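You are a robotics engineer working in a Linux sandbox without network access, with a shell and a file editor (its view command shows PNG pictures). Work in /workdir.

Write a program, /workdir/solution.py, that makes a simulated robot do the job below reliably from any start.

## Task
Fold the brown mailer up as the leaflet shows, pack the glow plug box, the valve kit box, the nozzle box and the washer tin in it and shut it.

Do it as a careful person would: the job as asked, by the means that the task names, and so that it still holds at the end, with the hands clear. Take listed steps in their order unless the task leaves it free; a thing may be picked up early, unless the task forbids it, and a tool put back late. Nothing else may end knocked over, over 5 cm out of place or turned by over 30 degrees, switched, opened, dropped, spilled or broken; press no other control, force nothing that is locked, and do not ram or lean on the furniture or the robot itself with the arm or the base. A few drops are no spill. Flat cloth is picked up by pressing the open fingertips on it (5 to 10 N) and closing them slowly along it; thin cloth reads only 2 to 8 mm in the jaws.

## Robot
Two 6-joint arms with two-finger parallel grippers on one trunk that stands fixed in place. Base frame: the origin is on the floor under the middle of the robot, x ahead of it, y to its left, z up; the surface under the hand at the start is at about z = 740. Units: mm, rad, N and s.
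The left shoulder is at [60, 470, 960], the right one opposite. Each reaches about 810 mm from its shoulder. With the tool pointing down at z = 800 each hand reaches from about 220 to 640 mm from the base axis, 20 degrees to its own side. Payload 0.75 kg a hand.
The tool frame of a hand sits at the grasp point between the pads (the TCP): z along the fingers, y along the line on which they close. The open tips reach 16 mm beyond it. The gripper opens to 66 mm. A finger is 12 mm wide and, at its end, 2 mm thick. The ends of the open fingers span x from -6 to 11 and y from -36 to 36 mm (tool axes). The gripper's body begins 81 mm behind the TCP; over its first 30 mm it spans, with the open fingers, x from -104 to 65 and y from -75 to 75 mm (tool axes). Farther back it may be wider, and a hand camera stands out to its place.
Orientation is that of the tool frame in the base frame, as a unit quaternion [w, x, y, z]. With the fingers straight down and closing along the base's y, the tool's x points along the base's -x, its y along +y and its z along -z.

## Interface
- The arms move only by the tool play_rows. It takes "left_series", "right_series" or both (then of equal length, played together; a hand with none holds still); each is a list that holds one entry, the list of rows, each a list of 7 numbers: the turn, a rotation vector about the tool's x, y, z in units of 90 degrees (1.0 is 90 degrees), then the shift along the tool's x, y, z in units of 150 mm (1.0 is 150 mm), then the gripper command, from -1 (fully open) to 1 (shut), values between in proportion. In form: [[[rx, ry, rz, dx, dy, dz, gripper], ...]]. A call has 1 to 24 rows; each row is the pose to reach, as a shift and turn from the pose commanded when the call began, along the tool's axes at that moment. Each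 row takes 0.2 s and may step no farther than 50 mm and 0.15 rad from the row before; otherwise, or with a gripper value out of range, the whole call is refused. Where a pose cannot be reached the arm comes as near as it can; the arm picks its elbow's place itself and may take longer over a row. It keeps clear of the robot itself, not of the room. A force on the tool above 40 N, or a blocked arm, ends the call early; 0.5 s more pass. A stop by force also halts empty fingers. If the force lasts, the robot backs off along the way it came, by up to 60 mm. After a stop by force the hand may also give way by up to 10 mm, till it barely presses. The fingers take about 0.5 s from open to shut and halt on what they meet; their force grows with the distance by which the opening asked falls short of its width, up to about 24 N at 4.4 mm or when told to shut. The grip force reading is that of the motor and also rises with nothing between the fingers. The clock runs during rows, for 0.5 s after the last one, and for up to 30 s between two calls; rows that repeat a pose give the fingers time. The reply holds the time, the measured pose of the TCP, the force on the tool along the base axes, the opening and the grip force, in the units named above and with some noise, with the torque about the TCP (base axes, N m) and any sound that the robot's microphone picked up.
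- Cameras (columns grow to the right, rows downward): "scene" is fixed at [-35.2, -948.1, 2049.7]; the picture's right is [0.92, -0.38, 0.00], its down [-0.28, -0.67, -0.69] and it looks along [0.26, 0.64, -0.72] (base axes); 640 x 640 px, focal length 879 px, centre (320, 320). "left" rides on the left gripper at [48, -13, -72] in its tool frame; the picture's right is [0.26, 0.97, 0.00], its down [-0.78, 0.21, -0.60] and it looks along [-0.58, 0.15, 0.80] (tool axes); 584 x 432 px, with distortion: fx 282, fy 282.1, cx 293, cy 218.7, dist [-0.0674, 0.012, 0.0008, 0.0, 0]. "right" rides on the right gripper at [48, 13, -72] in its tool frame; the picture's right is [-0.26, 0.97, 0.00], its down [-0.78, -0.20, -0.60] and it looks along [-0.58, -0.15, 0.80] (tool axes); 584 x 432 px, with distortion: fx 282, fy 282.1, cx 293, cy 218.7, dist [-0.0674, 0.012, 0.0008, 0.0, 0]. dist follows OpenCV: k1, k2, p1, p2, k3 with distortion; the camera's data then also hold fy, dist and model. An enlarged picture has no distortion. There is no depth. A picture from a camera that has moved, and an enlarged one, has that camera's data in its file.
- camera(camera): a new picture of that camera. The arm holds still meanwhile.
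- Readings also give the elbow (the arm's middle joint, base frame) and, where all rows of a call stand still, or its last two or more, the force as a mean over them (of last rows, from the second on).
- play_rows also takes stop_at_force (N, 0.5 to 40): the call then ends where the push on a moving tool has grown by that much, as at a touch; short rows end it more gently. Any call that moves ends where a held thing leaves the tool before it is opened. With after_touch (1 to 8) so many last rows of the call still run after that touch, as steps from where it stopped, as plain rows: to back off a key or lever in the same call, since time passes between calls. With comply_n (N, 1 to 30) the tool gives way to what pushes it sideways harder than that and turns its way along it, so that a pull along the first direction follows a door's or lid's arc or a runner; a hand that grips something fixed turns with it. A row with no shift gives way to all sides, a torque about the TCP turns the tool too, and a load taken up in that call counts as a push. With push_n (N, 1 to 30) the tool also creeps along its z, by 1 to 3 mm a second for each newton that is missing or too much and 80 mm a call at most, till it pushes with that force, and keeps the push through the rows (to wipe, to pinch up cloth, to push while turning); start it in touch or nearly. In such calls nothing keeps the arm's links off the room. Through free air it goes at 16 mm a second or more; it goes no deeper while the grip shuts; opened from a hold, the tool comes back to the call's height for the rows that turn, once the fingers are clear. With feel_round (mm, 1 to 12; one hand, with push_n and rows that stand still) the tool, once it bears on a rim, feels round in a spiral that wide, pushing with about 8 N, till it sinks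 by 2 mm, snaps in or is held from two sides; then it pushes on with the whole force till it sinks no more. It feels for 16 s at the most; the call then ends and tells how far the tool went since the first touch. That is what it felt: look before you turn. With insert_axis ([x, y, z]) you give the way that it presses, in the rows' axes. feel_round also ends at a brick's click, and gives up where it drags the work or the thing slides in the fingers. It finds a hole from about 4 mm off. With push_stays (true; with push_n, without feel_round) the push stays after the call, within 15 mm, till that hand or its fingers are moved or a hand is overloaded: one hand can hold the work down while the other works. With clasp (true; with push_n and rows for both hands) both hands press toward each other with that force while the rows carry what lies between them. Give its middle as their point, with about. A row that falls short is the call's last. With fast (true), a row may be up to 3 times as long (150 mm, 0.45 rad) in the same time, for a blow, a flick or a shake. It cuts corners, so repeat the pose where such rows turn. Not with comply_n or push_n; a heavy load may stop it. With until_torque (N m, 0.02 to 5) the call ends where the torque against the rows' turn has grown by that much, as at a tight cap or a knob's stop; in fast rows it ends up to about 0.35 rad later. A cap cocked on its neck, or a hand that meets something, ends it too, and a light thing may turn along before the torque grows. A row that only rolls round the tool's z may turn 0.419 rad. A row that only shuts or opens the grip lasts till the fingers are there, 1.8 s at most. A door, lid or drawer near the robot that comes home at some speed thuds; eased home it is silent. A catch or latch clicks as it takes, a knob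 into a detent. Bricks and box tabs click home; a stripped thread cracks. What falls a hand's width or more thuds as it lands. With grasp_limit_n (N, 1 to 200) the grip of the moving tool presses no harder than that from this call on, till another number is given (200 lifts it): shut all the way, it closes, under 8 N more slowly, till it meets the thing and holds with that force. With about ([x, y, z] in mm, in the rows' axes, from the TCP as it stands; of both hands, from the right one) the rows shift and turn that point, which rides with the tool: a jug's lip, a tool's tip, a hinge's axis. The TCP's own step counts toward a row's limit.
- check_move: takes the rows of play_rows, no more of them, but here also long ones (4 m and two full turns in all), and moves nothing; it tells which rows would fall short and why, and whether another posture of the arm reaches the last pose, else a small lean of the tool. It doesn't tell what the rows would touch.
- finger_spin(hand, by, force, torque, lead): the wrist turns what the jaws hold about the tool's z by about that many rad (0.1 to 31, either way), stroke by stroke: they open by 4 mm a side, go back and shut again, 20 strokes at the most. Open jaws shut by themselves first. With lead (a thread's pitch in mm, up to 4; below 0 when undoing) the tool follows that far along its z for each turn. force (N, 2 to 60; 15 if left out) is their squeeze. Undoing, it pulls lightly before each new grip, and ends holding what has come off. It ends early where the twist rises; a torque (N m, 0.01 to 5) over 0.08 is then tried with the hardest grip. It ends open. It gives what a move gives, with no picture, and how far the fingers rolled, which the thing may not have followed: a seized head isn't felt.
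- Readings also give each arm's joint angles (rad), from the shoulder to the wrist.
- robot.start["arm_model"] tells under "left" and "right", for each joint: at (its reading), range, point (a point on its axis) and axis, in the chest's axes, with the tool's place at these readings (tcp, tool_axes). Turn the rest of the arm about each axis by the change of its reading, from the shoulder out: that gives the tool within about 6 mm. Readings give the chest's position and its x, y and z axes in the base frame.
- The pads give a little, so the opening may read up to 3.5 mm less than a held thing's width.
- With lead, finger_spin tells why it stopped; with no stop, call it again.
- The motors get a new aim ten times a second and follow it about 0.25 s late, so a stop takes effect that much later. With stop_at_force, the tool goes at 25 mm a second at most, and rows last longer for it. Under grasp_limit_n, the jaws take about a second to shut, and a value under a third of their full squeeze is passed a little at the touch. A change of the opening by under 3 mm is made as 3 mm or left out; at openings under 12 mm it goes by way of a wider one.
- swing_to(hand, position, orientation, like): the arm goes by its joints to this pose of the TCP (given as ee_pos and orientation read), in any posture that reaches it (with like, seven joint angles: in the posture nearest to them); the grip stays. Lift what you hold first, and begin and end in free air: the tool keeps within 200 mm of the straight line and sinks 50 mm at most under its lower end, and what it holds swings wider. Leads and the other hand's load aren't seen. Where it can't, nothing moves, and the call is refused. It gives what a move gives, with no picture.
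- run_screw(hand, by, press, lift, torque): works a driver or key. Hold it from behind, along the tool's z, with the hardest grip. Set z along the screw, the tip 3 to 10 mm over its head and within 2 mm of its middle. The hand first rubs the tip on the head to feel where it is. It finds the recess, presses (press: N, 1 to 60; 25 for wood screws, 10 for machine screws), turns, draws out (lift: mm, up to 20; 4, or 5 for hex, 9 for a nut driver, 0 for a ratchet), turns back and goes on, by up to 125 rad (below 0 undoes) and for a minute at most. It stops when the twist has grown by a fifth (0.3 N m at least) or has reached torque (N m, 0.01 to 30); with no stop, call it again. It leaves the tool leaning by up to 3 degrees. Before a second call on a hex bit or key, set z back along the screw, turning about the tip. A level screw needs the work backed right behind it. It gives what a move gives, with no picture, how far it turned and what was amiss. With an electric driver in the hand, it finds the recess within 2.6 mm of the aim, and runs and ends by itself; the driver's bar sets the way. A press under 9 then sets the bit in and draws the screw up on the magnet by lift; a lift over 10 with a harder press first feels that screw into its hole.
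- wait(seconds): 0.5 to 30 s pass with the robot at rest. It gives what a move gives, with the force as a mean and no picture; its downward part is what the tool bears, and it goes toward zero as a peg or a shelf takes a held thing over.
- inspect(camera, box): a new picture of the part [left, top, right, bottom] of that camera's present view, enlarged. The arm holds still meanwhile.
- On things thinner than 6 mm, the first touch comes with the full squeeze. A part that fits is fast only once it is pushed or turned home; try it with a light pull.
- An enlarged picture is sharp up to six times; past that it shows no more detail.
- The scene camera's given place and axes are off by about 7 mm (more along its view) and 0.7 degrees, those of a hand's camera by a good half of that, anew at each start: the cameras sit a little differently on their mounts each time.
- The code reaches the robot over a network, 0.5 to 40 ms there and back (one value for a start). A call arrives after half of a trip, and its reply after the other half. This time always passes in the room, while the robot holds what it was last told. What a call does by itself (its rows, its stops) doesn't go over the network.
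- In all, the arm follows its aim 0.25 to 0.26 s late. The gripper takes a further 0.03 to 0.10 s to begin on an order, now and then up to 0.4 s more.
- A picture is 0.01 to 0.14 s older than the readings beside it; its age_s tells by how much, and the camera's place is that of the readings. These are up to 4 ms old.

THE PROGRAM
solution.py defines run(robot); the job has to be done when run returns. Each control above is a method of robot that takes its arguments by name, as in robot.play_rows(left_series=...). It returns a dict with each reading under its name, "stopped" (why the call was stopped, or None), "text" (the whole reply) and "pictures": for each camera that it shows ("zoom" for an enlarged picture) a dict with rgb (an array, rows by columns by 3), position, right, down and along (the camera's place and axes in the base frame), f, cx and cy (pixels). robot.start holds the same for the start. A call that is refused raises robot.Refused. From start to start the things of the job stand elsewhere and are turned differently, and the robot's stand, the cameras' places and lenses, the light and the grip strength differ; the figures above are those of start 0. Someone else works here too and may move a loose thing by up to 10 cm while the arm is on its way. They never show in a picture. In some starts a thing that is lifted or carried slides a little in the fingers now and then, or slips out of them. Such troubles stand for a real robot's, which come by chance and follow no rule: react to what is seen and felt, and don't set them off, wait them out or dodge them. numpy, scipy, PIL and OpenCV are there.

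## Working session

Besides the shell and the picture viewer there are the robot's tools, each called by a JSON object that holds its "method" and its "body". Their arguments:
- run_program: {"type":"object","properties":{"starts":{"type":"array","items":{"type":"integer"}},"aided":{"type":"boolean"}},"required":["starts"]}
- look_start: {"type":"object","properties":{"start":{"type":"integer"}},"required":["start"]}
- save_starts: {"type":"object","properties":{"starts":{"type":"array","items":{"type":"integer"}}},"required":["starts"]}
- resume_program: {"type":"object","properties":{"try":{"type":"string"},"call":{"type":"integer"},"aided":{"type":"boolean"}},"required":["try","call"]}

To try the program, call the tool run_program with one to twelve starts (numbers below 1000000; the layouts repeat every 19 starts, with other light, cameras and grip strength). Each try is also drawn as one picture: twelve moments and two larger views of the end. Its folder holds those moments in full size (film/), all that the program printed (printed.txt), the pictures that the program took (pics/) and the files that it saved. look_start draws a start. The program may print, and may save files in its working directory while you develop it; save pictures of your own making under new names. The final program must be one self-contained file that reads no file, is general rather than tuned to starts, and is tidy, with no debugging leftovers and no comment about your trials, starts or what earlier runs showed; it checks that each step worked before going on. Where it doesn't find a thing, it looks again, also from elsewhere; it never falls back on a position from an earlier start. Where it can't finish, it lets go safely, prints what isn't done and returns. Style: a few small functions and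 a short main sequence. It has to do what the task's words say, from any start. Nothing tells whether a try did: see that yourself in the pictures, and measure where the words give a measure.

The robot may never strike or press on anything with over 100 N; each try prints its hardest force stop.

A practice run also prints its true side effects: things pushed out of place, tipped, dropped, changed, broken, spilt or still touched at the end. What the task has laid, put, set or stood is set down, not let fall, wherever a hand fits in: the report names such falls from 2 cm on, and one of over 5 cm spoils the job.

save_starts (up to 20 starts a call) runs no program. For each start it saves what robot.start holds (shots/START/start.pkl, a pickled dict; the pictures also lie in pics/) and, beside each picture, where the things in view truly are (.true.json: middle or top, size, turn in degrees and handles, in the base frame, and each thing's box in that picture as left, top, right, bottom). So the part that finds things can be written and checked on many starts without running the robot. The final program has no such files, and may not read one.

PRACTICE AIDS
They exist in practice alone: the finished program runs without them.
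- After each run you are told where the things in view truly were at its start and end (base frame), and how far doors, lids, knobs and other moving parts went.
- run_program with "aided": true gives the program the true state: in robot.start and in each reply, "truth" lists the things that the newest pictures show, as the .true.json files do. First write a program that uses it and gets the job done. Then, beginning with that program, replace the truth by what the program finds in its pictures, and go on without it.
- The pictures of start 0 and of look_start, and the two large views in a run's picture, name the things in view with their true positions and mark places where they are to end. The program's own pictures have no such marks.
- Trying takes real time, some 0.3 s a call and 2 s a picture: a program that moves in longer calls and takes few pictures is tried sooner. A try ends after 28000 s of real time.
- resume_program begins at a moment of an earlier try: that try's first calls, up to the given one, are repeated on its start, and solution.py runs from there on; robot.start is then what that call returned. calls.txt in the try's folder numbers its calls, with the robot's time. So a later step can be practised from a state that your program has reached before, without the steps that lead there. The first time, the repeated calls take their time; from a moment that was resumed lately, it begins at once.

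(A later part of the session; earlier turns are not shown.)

View /workdir/pics/m.png

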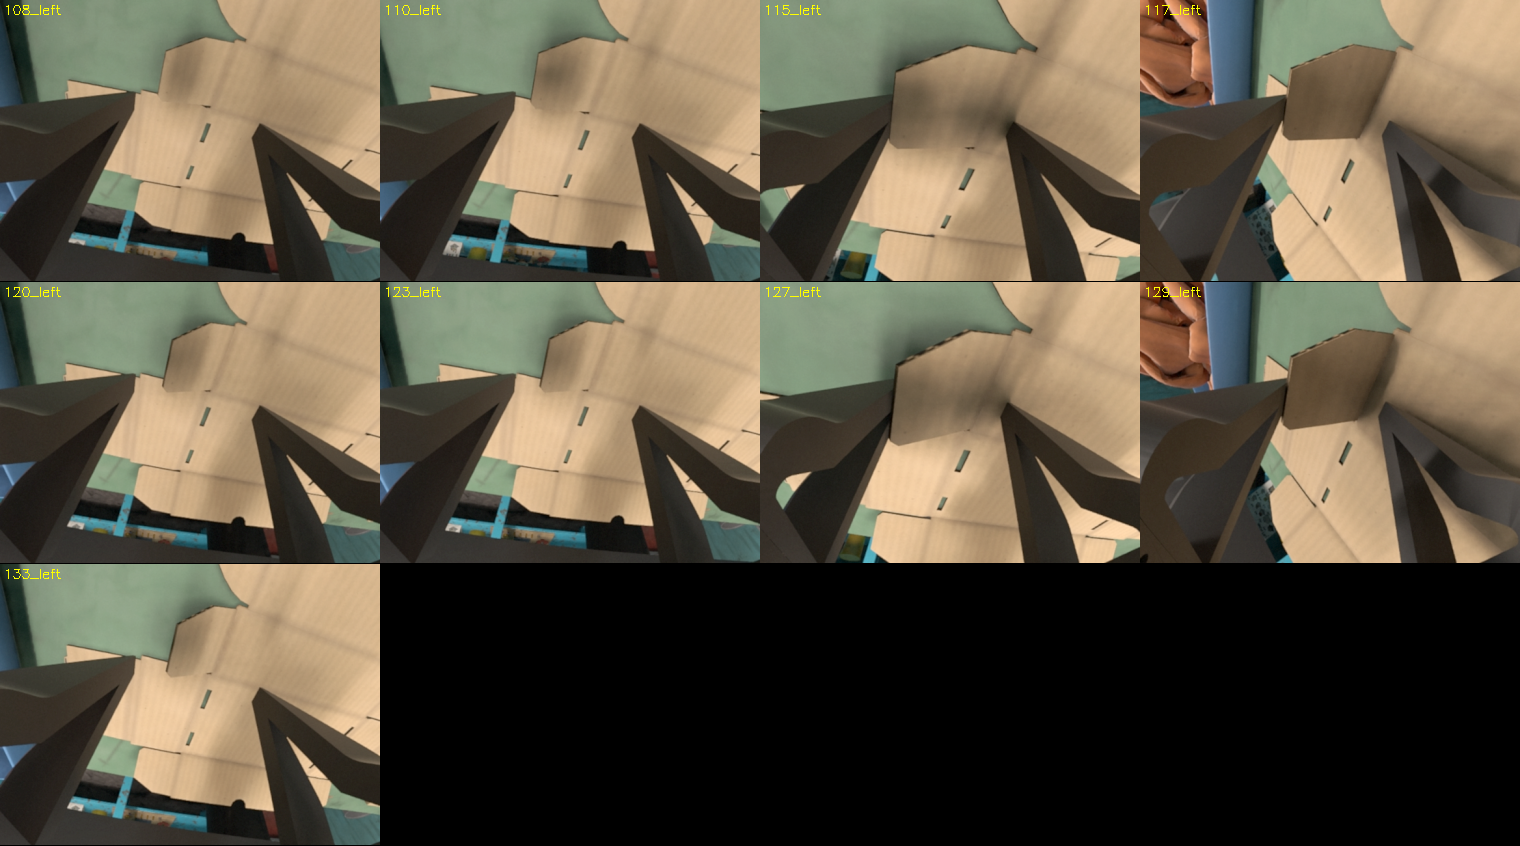

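```bash
cd /workdir/dev; wc -l *.py *.sh; cat base.py
```

```text
    24 a2.py
    27 a3.py
    24 a4.py
    29 a5.py
    27 a6.py
   191 base.py
   107 dbg.py
    36 e1.py
    20 e10.py
    21 e11.py
    39 e12.py
    29 e2.py
    20 e3.py
    20 e4.py
    17 e5.py
    24 e6.py
    27 e7.py
    25 e8.py
    31 e9.py
    56 fake.py
   119 fold.py
   150 job.py
    26 kin0.py
    88 lib0.py
     9 m1.py
    20 m2.py
     9 m3.py
    12 m4.py
    14 m5.py
     4 m6.py
    15 maps.py
    18 maps2.py
    17 mont.py
    18 off.py
   225 old_fold.py
   112 plan.py
   239 see.py
     4 t1.py
    19 t2.py
    18 t3.py
    30 t4.py
     6 t5.py
    30 t6.py
    12 t7.py
    67 vis0.py
     2 fk.sh
     2 l2.sh
     2 lg.sh
     6 mk.sh
  2087 total
from itertools import product

import cv2
import numpy as np
from scipy import ndimage
from scipy.optimize import least_squares
from scipy.spatial import cKDTree
from scipy.spatial.distance import cdist
from scipy.spatial.transform import Rotation

TABLE = 740.0
TIP = np.array([3.0, 0.0, 15.5])
UP = np.array([0.0, 0.0, 1.0])
FINGER = np.array([[x, y, z] for z, xs, ys in ((0, (-6, 6), (0, 2.5)), (-70, (-28, 28), (0, 26))) for x in xs for y in ys], float)
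DOWN = np.diag([-1.0, 1.0, -1.0])
GIVE = np.array([10.0, 3.35, 3.0, 15.0, 12.0, 70.0]) * 1e-3


class Failed(Exception):
    """A step that could not be done."""


def vec(*a):
    return np.array(a, float)


def turn(v):
    return Rotation.from_rotvec(v).as_matrix()


def rotvec(R):
    return Rotation.from_matrix(R).as_rotvec()


def Rz(deg):
    c, s = np.cos(np.radians(deg)), np.sin(np.radians(deg))
    return np.array([[c, -s, 0], [s, c, 0], [0, 0, 1]])


def Rx(deg):
    return Rz(deg)[[2, 0, 1]][:, [2, 0, 1]]


def Ry(deg):
    return Rz(deg)[[1, 2, 0]][:, [1, 2, 0]]


def cross(a, b):
    return a[..., [1, 2, 0]] * b[..., [2, 0, 1]] - a[..., [2, 0, 1]] * b[..., [1, 2, 0]]


class Arm:
    """One arm. Poses are those of the point between the fingertips, corrected by the joints' zero errors."""

    def __init__(self, name, start):
        model, six = start["arm_model"][name], [0, 1, 3, 4, 5, 6]
        chest = vec(*start["chest position"])
        self.name, self.side = name, 1 if name == "left" else -1
        self.q0, self.limits = np.array(model["at"])[six], np.array(model["range"])[six]
        self.points, axes = np.array(model["point"])[six] + chest, np.array(model["axis"], float)[six]
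        self.axes = axes / np.linalg.norm(axes, axis=1)[:, None]
        self.R0 = Rotation.from_matrix(np.array(model["tool_axes"]).T).as_matrix()
        self.p0 = np.array(model["tcp"]) + chest + self.R0 @ TIP
        self.zero, self.offset, self.lean, self.load = np.zeros(6), np.zeros(3), np.zeros(6), np.zeros(3)
        tip, _, _, (_, shoulder, elbow, _, wrist, _) = self.chain(np.zeros(6))
        upper = elbow - shoulder
        self.wrist, self.links = tip - wrist, (np.linalg.norm(upper), np.linalg.norm(wrist - elbow), np.arctan2(upper[0], upper[2]))
        self.read(start)
        self.resync()
        view = View(start["pictures"][name])
        self.mount = self.lens = (self.R0.T @ (view.p - self.p0), self.R0.T @ view.R)

    def read(self, reply):
        R = Rotation.from_quat(np.roll(reply[self.name + "_orientation"], -1)).as_matrix()
        self.reply, self.tcp, self.opening = reply, (vec(*reply[self.name + "_ee_pos"]), R), reply[self.name + "_opening"]
        self.raw = self.solve(self.tcp[0] + R @ TIP + self.offset, R, np.delete(reply[self.name + "_joint angles"], 2))[0]

    def resync(self):
        self.cmd, self.aim, self.load, self.gap = self.tcp, self.q, np.zeros(3), self.opening

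    @property
    def q(self):
        return self.raw + self.zero

    @property
    def pose(self):
        return self.chain(self.q)[:2]

    def chain(self, q):
        """Tip position, tool axes, joint axes and joint points."""
        R, t, axes, points = np.eye(3), np.zeros(3), [], []
        for E, axis, point in zip(turn(self.axes * (q - self.q0)[:, None]), self.axes, self.points):
            axes.append(R @ axis)
            points.append(R @ point + t)
            t, R = t + R @ (point - E @ point), R @ E
        return R @ self.p0 + t + self.offset, R @ self.R0, np.array(axes), np.array(points) + self.offset

    def eye(self, q):
        """Place and axes of the hand's camera."""
        p, R = self.chain(q)[:2]
        return p + R @ self.lens[0], R @ self.lens[1]

    def solve(self, p, R, q=None):
        """Joint angles for a pose, with the wrist bent as in q, and the least room (rad) that they leave."""
        w, (upper, fore, crook) = p - R @ self.wrist - self.points[1] - self.offset, self.links
        bend = (w @ w - upper ** 2 - fore ** 2) / (2 * upper * fore)
        bearing, elbow = np.arctan2(w[1], w[0]), np.arccos(np.clip(bend, -1, 1))
        rise = np.arctan2(np.hypot(w[0], w[1]), w[2]) - np.arctan2(fore * np.sin(elbow), upper + fore * np.cos(elbow))
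        M = Ry(-np.degrees(rise + elbow)) @ Rz(-np.degrees(bearing)) @ R
        both = [vec(-self.side * bearing, rise - crook, elbow + crook, -self.side * np.arctan2(s * M[1, 2], s * M[0, 2]),
                    s * np.arccos(np.clip(M[2, 2], -1, 1)), -self.side * np.arctan2(s * M[2, 1], -s * M[2, 0])) for s in (1, -1)]
        q = both[int(q is not None and q[4] < 0)]
        return q, min((q - self.limits[:, 0]).min(), (self.limits[:, 1] - q).min(), elbow - 0.2 + min(0, 1 - bend))

    def order(self, q, load):
        """The TCP pose to command so that the sagging, sticking joints end at q and press with load."""
        p, R, axes, points = self.chain(q)
        weight = lambda at, kg: -9.81e-3 * kg * cross(axes, at - points)[:, 2]
        torque = (weight((points[1] + points[2]) / 2, 0.8) * vec(0, 1, 0, 0, 0, 0)
                  + weight((points[2] + points[4]) / 2, 0.75) * vec(0, 1, 1, 0, 0, 0)
                  + weight(p - R @ vec(13, 0, 130), 0.9) - cross(axes, p - points) @ load / 1000)
        sag = GIVE * torque + vec(0, -0.0037, 0, 0, -0.001, 0)
        friction = vec(4.6, 3 + 1.25 * abs(torque[1]), 7.6, 2, 2, 5) * 1e-3
        p, R = self.chain(q - self.zero - sag + friction * self.lean)[:2]
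        return p - R @ TIP - self.offset, R


class Rig:
    """Both arms and the calls that move them."""

    def __init__(self, robot):
        self.robot, self.heard = robot, ""
        self.left, self.right = self.arms = [Arm(name, robot.start) for name in ("left", "right")]

    def take(self, reply):
        for arm in self.arms:
            arm.read(reply)
        self.heard += reply["text"]
        return reply

    def trace(self, arm, ways, step, q=None):
        """Joint angles, opening and load for each row along waypoints (position, axes, opening, load)."""
        q = arm.aim if q is None else q
        (p, R), gap, load, rows = arm.chain(q)[:2], arm.gap, arm.load, []
        for way in ways:
            p1, R1, gap1, load1 = [b if a is None else a for a, b in zip((*way, *[None] * 4), (p, R, gap, load))]
            d = rotvec(R.T @ R1)
            n = int(max(1, np.ceil(np.linalg.norm(p1 - p) / step), np.ceil(np.linalg.norm(d) / min(0.11, step / 90)),
                        np.ceil(np.linalg.norm(load1 - load) / 8)))
            for f in np.arange(1, n + 1) / n:
                before, (q, room) = q, arm.solve(p + (p1 - p) * f, R @ turn(d * f), q)
                if room < 0.03 or np.abs(q - before).max() > 0.8:
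                    raise Failed(f"the {arm.name} hand cannot reach {np.round(p1)}")
                rows.append((q, gap + (gap1 - gap) * f, load + (load1 - load) * f))
            p, R, gap, load = p1, R1, gap1, load1
        return rows

    def play(self, plans, **options):
        """Runs rows of joint angles for one or both arms."""
        n = max(map(len, plans.values()))
        for first in range(0, n, 24):
            series = {}
            for arm, rows in plans.items():
                (p0, R0), out = arm.cmd, []
                for k in range(first, min(n, first + 24)):
                    q, arm.gap, arm.load = rows[min(k, len(rows) - 1)]
                    arm.lean, arm.aim = np.clip(arm.lean + (q - arm.aim) / 0.002, -1, 1), q
                    p, R = arm.cmd = arm.order(q, arm.load)
                    grip = np.clip(1 - arm.gap / 33, -1, 1)
                    out.append(np.r_[rotvec(R0.T @ R) / (np.pi / 2), R0.T @ (p - p0) / 150, grip].tolist())
                series[arm.name + "_series"] = [out]
            reply = self.take(self.robot.play_rows(**series, **options))
            if reply["stopped"] or "out of reach" in reply["text"]:
                for arm in plans:
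                    arm.resync()
                return False
        return True

    def move(self, arm, *ways, step=30, rest=0, **options):
        rows = self.trace(arm, ways, step)
        return self.play({arm: rows + rows[-1:] * rest}, **options)

    def swing(self, arm, p, R, like=None):
        """Goes by the joints to a pose in free air."""
        q, room = arm.solve(p, R, like)
        if room < 0.03:
            raise Failed(f"the {arm.name} hand cannot reach {np.round(p)}")
        arm.lean, arm.aim, arm.load = np.sign(q - arm.q), q, np.zeros(3)
        p, R = arm.cmd = arm.order(q, arm.load)
        self.take(self.robot.swing_to(hand=arm.name, position=p.tolist(), like=np.insert(q, 2, 0).tolist(),
                                      orientation=np.roll(Rotation.from_matrix(R).as_quat(), 1).tolist()))
```

```bash
cd /workdir/dev; cat see.py job.py
```

```text
def panels():
    """The blank's panels: parent, a point on the crease, the way from the crease to the far edge, and the outline."""
    def both(half):
        return half + [(x, -y) for x, y in half[::-1]]

    found = {"base": (None, (0, 0), (1, 0), both([(-54, 93), (54, 93)])),
             "front": ("base", (-54, 0), (-1, 0), both([(-112, 11), (-112, 91), (-54, 91)])),
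             "back": ("base", (54, 0), (1, 0), both([(54, 91), (112, 91)])),
             "lid": ("back", (112, 0), (1, 0), both([(112, 83), (217, 83)])),
             "flap": ("lid", (217, 0), (1, 0), both([(217, 78), (250, 78), (263, 73), (268.5, 60)]))}
    ear = [(57, 90), (57, 141.5), (94, 141.5), (108, 116), (109.5, 90)]
    for s, side in ((1, "L"), (-1, "R")):
        for name, parent, x, y, outline in (
                ("front ear", "front", -83, 90, [(-x, y) for x, y in ear]), ("back ear", "back", 83, 90, ear),
                ("wing", "lid", 175, 82, [(113, 82), (121, 101), (132, 113), (145, 124), (158, 132), (193, 132), (209.5, 82)]),
                ("outer", "base", 0, 93, [(-55.5, 93), (-55.5, 151), (55.5, 151), (55.5, 93)]),
                ("top", "outer" + side, 0, 151, [(-55.5, 151), (-52, 158), (52, 158), (55.5, 151)]),
                ("inner", "top" + side, 0, 158, [(-51.5, 158), (-49, 216.5), (49, 216.5), (51.5, 158)])):
            found[name + side] = (parent, (x, s * y), (0, s), [(x, s * y) for x, y in outline])
    return {name: (parent, vec(*at, 1.5), vec(*way, 0), cv2.convexHull(np.array(outline, "f4"))[:, 0].astype(float))
            for name, (parent, at, way, outline) in found.items()}


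def rims(step=4):
    """Points along every panel's outline, with the outward direction and the panel's number."""
    rows = []
    for k, (_, _, _, outline) in enumerate(PANELS.values()):
        for a, b in zip(outline, np.roll(outline, -1, 0)):
            length = np.linalg.norm(b - a)
            t, n = (b - a) / length, max(1, int((length - 3) / step))
            rows += [(*(a + t * (1.5 + f * (length - 3))), 1.5, t[1], -t[0], 0, k) for f in (np.arange(n) + 0.5) / n]
    rows = np.array(rows)
    x, y = np.abs(rows[:, :2]).T
    rows = rows[~((rows[:, 0] < -111) & (y < 13) | (y > 216) & (x > 15) & (x < 41))]
    return rows[:, :3], rows[:, 3:6], rows[:, 6].astype(int)


PANELS = panels()
NAMES = list(PANELS)
RIM, RIM_OUT, RIM_PANEL = rims()


class Mailer:
    """The place and axes of the mailer's base and the angle of each crease."""

    def __init__(self, p, R, angles=None):
        self.p, self.R, self.angles = p, R, dict(angles or dict.fromkeys(NAMES, 0.0))

    @property
    def bearing(self):
        return np.degrees(np.arctan2(self.R[1, 0], self.R[0, 0]))

    def at(self, x, y, z=0.0):
        return self.p + self.R @ vec(x, y, z)

    def bent(self, angles):
        return Mailer(self.p, self.R, {**self.angles, **angles})

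    def frames(self):
        """For each panel the turn and shift that take it from the flat blank into the room."""
        found = {"base": (self.R, self.at(0, 0))}
        folds = turn([cross(way, UP) * np.radians(self.angles[name]) for name, (_, _, way, _) in PANELS.items()])
        for E, (name, (parent, crease, _, _)) in zip(folds[1:], list(PANELS.items())[1:]):
            R, t = found[parent]
            found[name] = (R @ E, t + R @ (crease - E @ crease))
        return np.array([f[0] for f in found.values()]), np.array([f[1] for f in found.values()])

    def frame(self, name):
        """A panel's point on its crease and its axes: away from the crease, along it, and out of the inner face."""
        parent, at, way, _ = PANELS[name]
        R, t = (a[NAMES.index(name)] for a in self.frames())
        return R @ at + t, R @ np.c_[way, cross(UP, way), UP]

    def rim(self, eye):
        """The outline points on the faces turned to the eye, their outward directions and the faces' normals."""
        R, t = (a[RIM_PANEL] for a in self.frames())
        P, normal = np.einsum("nij,nj->ni", R, RIM) + t, R[:, :, 2]
        normal = normal * np.sign(((eye - P) * normal).sum(1))[:, None]
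        return P + 1.5 * normal, np.einsum("nij,nj->ni", R, RIM_OUT), normal

    def meets(self, eye, P):
        """How far along the lines of sight through P the first panel lies (1 is at P)."""
        first = np.full(len(P), np.inf)
        for R, t, (_, _, _, outline) in zip(*self.frames(), PANELS.values()):
            e, d = (eye - t) @ R, (P - eye) @ R
            f = (1.5 + 1.5 * np.sign(e[2]) - e[2]) / (d[:, 2] + 1e-9)
            hit, side = (e + f[:, None] * d)[:, None, :2] - outline, np.roll(outline, -1, 0) - outline
            inside = (side[:, 0] * hit[..., 1] - side[:, 1] * hit[..., 0] > 0).all(1) & (f > 0)
            first = np.where(inside, np.minimum(first, f), first)
        return first


class View:
    """A picture and the place it was taken from."""

    def __init__(self, picture, pose=None):
        self.picture = picture
        axes = Rotation.from_matrix(np.c_[picture["right"], picture["down"], picture["along"]]).as_matrix()
        self.p, self.R = pose or (vec(*picture["position"]), axes)
        self.rgb = cv2.GaussianBlur(picture["rgb"].astype("f4"), (0, 0), 0.7) + 8
        self.red = np.clip(np.log(self.rgb[..., 0] / self.rgb[..., 1]), -0.2, 0.25)
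        glare = np.clip((self.rgb[..., 0] - 245) / 12, 0, 1) * np.clip((255 - self.rgb[..., 2]) / 25, 0, 1)
        self.red = np.where(glare > 0, np.maximum(self.red, 0.2 * glare), self.red).astype("f4")
        self.free = np.ones(self.red.shape, "f4")

    def project(self, P, pose=None):
        p, R = pose or (self.p, self.R)
        c, C = self.picture, (P - p) @ R
        x, y = C[..., 0] / np.maximum(C[..., 2], 1), C[..., 1] / np.maximum(C[..., 2], 1)
        k1, k2, p1, p2, k3 = c.get("dist", np.zeros(5))
        r = np.minimum(x * x + y * y, 3)
        f = 1 + r * (k1 + r * (k2 + r * k3))
        x, y = x * f + 2 * p1 * x * y + p2 * (r + 2 * x * x), y * f + p1 * (r + 2 * y * y) + 2 * p2 * x * y
        return np.stack([c["cx"] + c["f"] * x - 0.5, c["cy"] + c.get("fy", c["f"]) * y - 0.5], -1)

    def hide_fingers(self, p, R, opening):
        for s in (1, -1):
            corners = p + (FINGER * vec(1, s, 1) + vec(0, s * opening / 2, 0)) @ R.T
            hull = cv2.convexHull(self.project(corners).clip(-3000, 3000).astype("i4"))
            cv2.fillConvexPoly(self.free, hull, 0)
        self.free = cv2.erode(self.free, np.ones((17, 17)))

    def chart(self, middle, half, cell, z=TABLE):
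        """The pixels that show a square of the level plane z; rows run along x and columns along y."""
        g = np.arange(-half, half, cell)
        return self.project(np.stack(np.broadcast_arrays(middle[0] + g[:, None], middle[1] + g, z), -1))


def sample(image, uv):
    uv = np.asarray(uv, "f4").reshape(len(uv), -1, 2)
    return cv2.remap(image, uv[..., 0], uv[..., 1], cv2.INTER_LINEAR)


def largest(mask):
    labels = ndimage.label(mask)[0]
    return labels == 1 + np.bincount(labels.ravel(), minlength=2)[1:].argmax()


def visible(view, mailer):
    """Which outline points can be seen, and which of them stand against something else than card."""
    P, out, normal = mailer.rim(view.p)
    ray = (P - view.p) / np.linalg.norm(P - view.p, axis=1)[:, None]
    slant = -(ray * normal).sum(1)
    seen = (sample(view.free, view.project(P))[:, 0] > 0.99) & (mailer.meets(view.p, P) > 0.985) & (slant > 0.15)
    behind = mailer.meets(view.p, P + out * (4 / np.maximum(slant, 0.4))[:, None])
    return seen & (behind > 1.04), np.isinf(behind)


def edges(view, mailer, reach):
    """Searches across the outline for the picture's edge: its pixels, their normals and how clear it is."""
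    seen, clear = visible(view, mailer)
    index = np.flatnonzero(seen & (clear | (reach <= 4)))
    P, out, normal = (a[index] for a in mailer.rim(view.p))
    if len(index) < 5:
        return index, P[:, :2], P[:, :2], np.zeros(len(index))
    uv = view.project(P)
    t = view.project(P + cross(out, normal)) - uv
    n = t[:, ::-1] * (1, -1) / np.linalg.norm(t, axis=1)[:, None]
    n *= np.sign((n * (view.project(P + out) - uv)).sum(1))[:, None]
    s = np.arange(-reach - 3.5, reach + 3.6, 0.5)
    line = uv[:, None] + s[:, None] * n[:, None]
    rgb, red, free, s = sample(view.rgb, line), sample(view.red, line), sample(view.free, line), s[7:-7]
    a, b = rgb[:, 5:-9], rgb[:, 9:-5]
    step = np.linalg.norm(a - b, axis=2) / (np.linalg.norm(rgb[:, 2:-12] + rgb[:, 12:-2], axis=2) + 100) * 2
    gate = np.where(clear[index, None], np.clip((red[:, :-14] - red[:, 14:]) / 0.2, 0, 1), 0.6)
    score = step * gate * free[:, :-14] * free[:, 14:] * (1 - 0.3 * (s / reach) ** 2)
    i, k = np.arange(len(index)), score.argmax(1).clip(1, len(s) - 2)
    bend = np.minimum(step[i, k - 1] - 2 * step[i, k] + step[i, k + 1], -1e-6)
    shift = s[k] + np.clip(0.25 * (step[i, k - 1] - step[i, k + 1]) / bend, -0.3, 0.3)
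    return index, uv + shift[:, None] * n, n, np.clip(score[i, k] / 0.06 - 0.6, 0, 1)


def settle(misses, x, weight, noise):
    """A robust Gauss-Newton step on parameters of unit spread; gives them and the misses that remain."""
    e = misses(x)
    J = np.stack([(misses(x + d) - e) / 1e-3 for d in np.eye(len(x)) * 1e-3], 1)
    for _ in range(4):
        w = weight / (1 + (e / noise) ** 2) ** 2 / (2 * noise) ** 2
        d = -np.linalg.solve(J.T @ (J * w[:, None]) + np.eye(len(x)), J.T @ (w * e) + x)
        x, e = x + d, e + J @ d
    return x, e


def fit(view, first, doubts, reaches, spread=(20, 20, 1.5, 0.005, 0.005, 0.1)):
    """Moves the mailer and the creases named in doubts (degrees) till the outline lies on the picture's edges."""
    spread = np.r_[spread, list(doubts.values())]
    x = np.zeros(len(spread))

    def model(x):
        x = x * spread
        angles = {**first.angles, **{name: first.angles[name] + d for name, d in zip(doubts, x[6:])}}
        return Mailer(first.p + x[:3], turn(x[3:6]) @ first.R, angles)

    for reach in reaches:
        index, uv, n, weight = edges(view, model(x), reach)
        x, e = settle(lambda x: ((view.project(model(x).rim(view.p)[0][index]) - uv) * n).sum(1), x, weight, max(reach / 4, 0.6))
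    view.matched = (index, (weight > 0.3) & (np.abs(e) < 1.5))
    return model(x), view.matched[1].sum() / max(len(index), 60)


def fit_lens(arm, pictures):
    """Finds how the camera truly sits on the hand from the outline of the open fingers."""
    view, spread = View({**pictures[0], "rgb": np.max([p["rgb"] for p in pictures], 0)}), np.repeat([3.5, 0.005], 3)
    lines = (((-5, 0, 0), (10, 0, 0), 0.15, 0.85), ((5, 2.4, 0), (0.21, 0.4, -1), 2, 30), ((-5, 0, 0), (-0.35, 0.09, -1), 2, 30))
    P, along = np.array([[(vec(*p) + vec(0, arm.opening / 2, 0) + k * vec(*d)) * (1, s, 1), vec(*d) * (1, s, 1)]
                         for s in (1, -1) for p, d, a, b in lines for k in np.linspace(a, b, 9)]).transpose(1, 0, 2)
    x, lens = np.zeros(6), lambda x: (arm.mount[0] + x[:3] * spread[:3], turn(x[3:] * spread[3:]) @ arm.mount[1])
    for reach in (40, 25, 15, 8, 4, 3, 2):
        uv = view.project(P, lens(x))
        n = (view.project(P + along / 10, lens(x)) - uv)[:, ::-1] * (1, -1)
        n *= (np.sign((n * (uv - uv.reshape(2, -1, 2).mean(1).repeat(27, 0))).sum(1)) / np.linalg.norm(n, axis=1))[:, None]
        s = np.arange(-reach - 1, reach + 1.1, 0.25)
        light = sample(view.rgb.max(2), uv[:, None] + s[:, None] * n[:, None])
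        rise = light[:, 8:] - light[:, :-8]
        uv = uv + s[4:-4][rise.argmax(1), None] * n
        x, e = settle(lambda x: ((view.project(P, lens(x)) - uv) * n).sum(1), x, rise.max(1) > 15, max(reach / 4, 0.4))
    if (np.abs(e) < 1).mean() < 0.7:
        raise Failed(f"the {arm.name} fingers were not found in the picture")
    arm.lens = lens(x)


def search(view, mailer, middle, half, turns):
    """Where the mailer's flat parts match the red-to-green steps of the table's plane best."""
    uv = view.chart(middle, half + 300, 4, TABLE + 3)
    chart, known = sample(view.red, uv), sample(view.free, uv)
    chart = cv2.GaussianBlur((np.where(np.abs(chart) > 0.249, 0.1, chart) * known).astype("f4"), (0, 0), 1.2)
    level, sky, best = Mailer(np.zeros(3), np.eye(3), mailer.angles), vec(0, 0, 1e5), (-np.inf,)
    P, out, _ = level.rim(sky)
    lone = np.isinf(level.meets(sky, P + 7 * out)) & (P[:, 2] < 6)
    for angle in turns:
        pattern = np.zeros((151, 151), "f4")
        for sign in (1, -1):
            np.add.at(pattern, tuple(np.round(((P - sign * 7 * out)[lone] @ Rz(angle).T)[:, :2] / 4 + 75).astype(int).T), sign)
        match = cv2.matchTemplate(chart, pattern, cv2.TM_CCORR)
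        i, j = np.unravel_index(match.argmax(), match.shape)
        best = max(best, (match[i, j], middle[0] - half + 4 * i, middle[1] - half + 4 * j, angle))
    return Mailer(vec(*best[1:3], TABLE), Rz(best[3]), mailer.angles)


def hand(lean=0.0, toward=0.0, spin=0.0):
    """Tool axes: the body leans toward a bearing and, unleaned, the camera's side faces the bearing spin."""
    return turn(Rz(toward) @ vec(0, np.radians(lean), 0)) @ Rz(spin + 180) @ DOWN


class Job(Rig):
    """The robot with what it knows of the mailer."""

    def __init__(self, robot):
        super().__init__(robot)
        self.mailer, self.arm = None, self.left

    def picture(self, arm):
        view = View(self.robot.camera(camera=arm.name)["pictures"][arm.name])
        R = view.R @ arm.mount[1].T
        arm.raw = arm.solve(view.p - R @ arm.mount[0] + arm.offset, R, arm.raw)[0]
        view.p, view.R = arm.eye(arm.q)
        view.hide_fingers(*arm.pose, arm.opening)
        return view

    def station(self, arm, target, R, distance):
        """The tip's place from which the camera has the target a little above the middle of its picture."""
        return target - R @ (arm.mount[0] + distance * arm.mount[1] @ vec(0, -0.17, 0.985))


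def park(job, arm):
    job.swing(arm, vec(300, arm.side * 440, 1020), hand(0, 0, 180))


def find_mailer(job):
    for arm in job.arms:
        park(job, arm)
    for _ in range(3):
        view = View(job.robot.camera(camera="scene")["pictures"]["scene"])
        rough = search(view, Mailer(None, None), (420, 100), 400, np.arange(-180, 180, 4.0))
        mailer, quality = fit(view, rough, {}, (8, 5, 3, 2), (30, 30, 0.1, 0.012, 0.012, 0.1))
        if quality > 0.45:
            job.mailer = Mailer(mailer.p, Rz(mailer.bearing))
            return
    raise Failed("the flat mailer was not found")


def solve_zeros(arm, sights, first):
    """Fits the joints' zero errors and the mailer's place to the sights."""
    def model(x):
        return Mailer(first.p + vec(*x[6:8], 0) * 50, Rz(x[8] * 10) @ first.R, first.angles)

    def misses(x):
        mailer, out = model(x), [x]
        for raw, p, R in sights:
            p1, R1 = arm.eye(raw + x[:6] * 0.05)
            out += [(p1 + R1 @ p - mailer.at(50, 0)) / 0.8, rotvec(R1 @ R @ mailer.R.T) / 0.004]
        return np.concatenate(out)

    x = least_squares(misses, np.zeros(9), loss="soft_l1", f_scale=2).x
    arm.zero = x[:6] * 0.05
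    return model(x), np.abs(misses(x)[9:]).max()


def outlooks(job, arm, count):
    """Joint angles from which the hand's camera sees the blank, as unlike each other as they can be."""
    found, target = [], job.mailer.at(50, 0)
    for lean, toward, spin, distance in product((0, 20, 38), range(0, 360, 45), range(0, 360, 20), (290, 380)):
        R = hand(lean, toward, spin)
        p = job.station(arm, target, R, distance)
        (q, room), body = arm.solve(p, R), p + BODY[::9] @ R.T
        if room > 0.15 and q[4] > 0.3 and p[2] > TABLE + 125 and 230 < body[:, 0].min() and body[:, 0].max() < target[0] + 170:
            found.append((q, distance))
    chosen = []
    while found and len(chosen) < count:
        chosen.append(max(found, key=lambda f: min([np.linalg.norm(f[0] - q) for q in chosen or [arm.q]]) / f[1])[0])
    return sorted(chosen, key=lambda q: q[5])


def calibrate(job, arm):
    """Learns the arm's errors from pictures of the flat blank taken in several postures."""
    sights, views = [], []
    for q in outlooks(job, arm, 7):
        job.swing(arm, *arm.chain(q)[:2], q)
        view = job.picture(arm)
        views.append((view, arm.raw))
        rough = search(view, job.mailer, job.mailer.p, 140, job.mailer.bearing + np.arange(-12, 13, 1.5))
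        for reaches in ((24, 16, 10, 6, 4, 3, 2), (40, 30, 24, 16, 10, 6, 4, 3, 2)):
            seen, quality = fit(view, rough, {}, reaches, (20, 20, 15, 0.06, 0.06, 0.06))
            overlay(view, seen, '%03d' % job.robot.n)
            if quality > QMIN[0]:
                sights.append((arm.raw, view.R.T @ (seen.at(50, 0) - view.p), view.R.T @ seen.R))
                if len(sights) > 2:
                    fit_lens(arm, [v.picture for v, _ in views])
                job.mailer, worst = solve_zeros(arm, sights, job.mailer)
                log('cal', round(quality, 2), job.mailer.p, round(job.mailer.bearing, 1), round(worst, 1), arm.zero*1000)
                break
        else: log('miss', round(quality, 2))
    arm.aim = arm.q
    park(job, arm)
    for view, raw in views:
        view.p, view.R = arm.eye(raw + arm.zero)
    return [view for view, _ in views]


class Bench:
    """A map of the table round the flat blank: its near edge, how far each spot is from other things, and how high these may be."""

    def __init__(self, views, mailer):
        self.corner, seen, green, wood = mailer.p[:2] - 500, 1e-3, 0, 0
        for view in views:
            uv, middle = view.chart(mailer.p, 500, 4), view.chart(mailer.p, 50, 4)
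            card = np.median(sample(view.rgb, middle)[sample(view.free, middle) > 0.99], 0)
            (r, g, b), free = np.log(sample(view.rgb, uv) / card + 1e-3).transpose(2, 0, 1), sample(view.free, uv) > 0.99
            seen = seen + free
            green = green + (free & (np.abs(g - r - 0.45) < 0.2) & (np.abs(b - g) < 0.15) & (g > -1.2))
            wood = wood + (free & (np.abs(g - r) < 0.12) & (np.abs(b - g) < 0.13) & (np.abs(g + 0.3) < 0.45))
        blank, green = np.zeros(seen.shape, "u1"), ndimage.binary_opening(green / seen > 0.5)
        for _, _, _, outline in PANELS.values():
            cv2.fillConvexPoly(blank, np.round([(mailer.at(*p)[:2] - self.corner)[::-1] / 4 for p in outline]).astype("i4"), 1)
        near = ndimage.distance_transform_edt(1 - blank)
        bare = largest(ndimage.binary_fill_holes(ndimage.binary_closing(green | (blank > 0), iterations=3)))
        spots = np.argwhere(bare & green) * 4 + self.corner
        self.inward = min((Rz(a)[:2, 0] for a in np.arange(-40, 40, 0.5)), key=lambda n: np.ptp(np.percentile(spots @ n, [0.3, 4])))
        self.edge = np.percentile(spots @ self.inward, 0.3)
        things = ~bare & (self.support(np.indices(bare.shape).transpose(1, 2, 0) * 4 + self.corner) > 8)
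        self.clear = 4 * (ndimage.distance_transform_edt(~things) - ndimage.distance_transform_edt(things))
        self.board = largest(ndimage.binary_opening(things & (wood / seen > 0.5) & (near < 40), iterations=2))
        self.height = np.where(ndimage.distance_transform_edt(~self.board) < 25, np.clip(-1.5 * self.clear, 12, 34), np.clip(25 - 1.3 * self.clear, 42, 110))

    def support(self, P):
        """How far in from the table's near edge points lie."""
        return P[..., :2] @ self.inward - self.edge

    def read(self, grid, P):
        i = np.round((P[..., :2] - self.corner) / 4).astype(int).clip(0, len(grid) - 1)
        return grid[i[..., 0], i[..., 1]]

    def headroom(self, P):
        """How far points lie from the table, the things on it and the robot's stand."""
        z = P[..., 2] - TABLE
        return np.min([z, np.maximum(P[..., 0] - 190, z - 92), np.maximum(self.read(self.clear, P), z - self.read(self.height, P))], 0)


def get_ready(job):
    """Finds the blank, learns both arms' errors and maps the table."""
    find_mailer(job)
    views, place = calibrate(job, job.right), job.mailer.p
    more = calibrate(job, job.left)
    job.right.offset = job.mailer.p - place
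    for view in views:
        view.p = view.p + job.right.offset
    job.bench = Bench(views + more, job.mailer)
```

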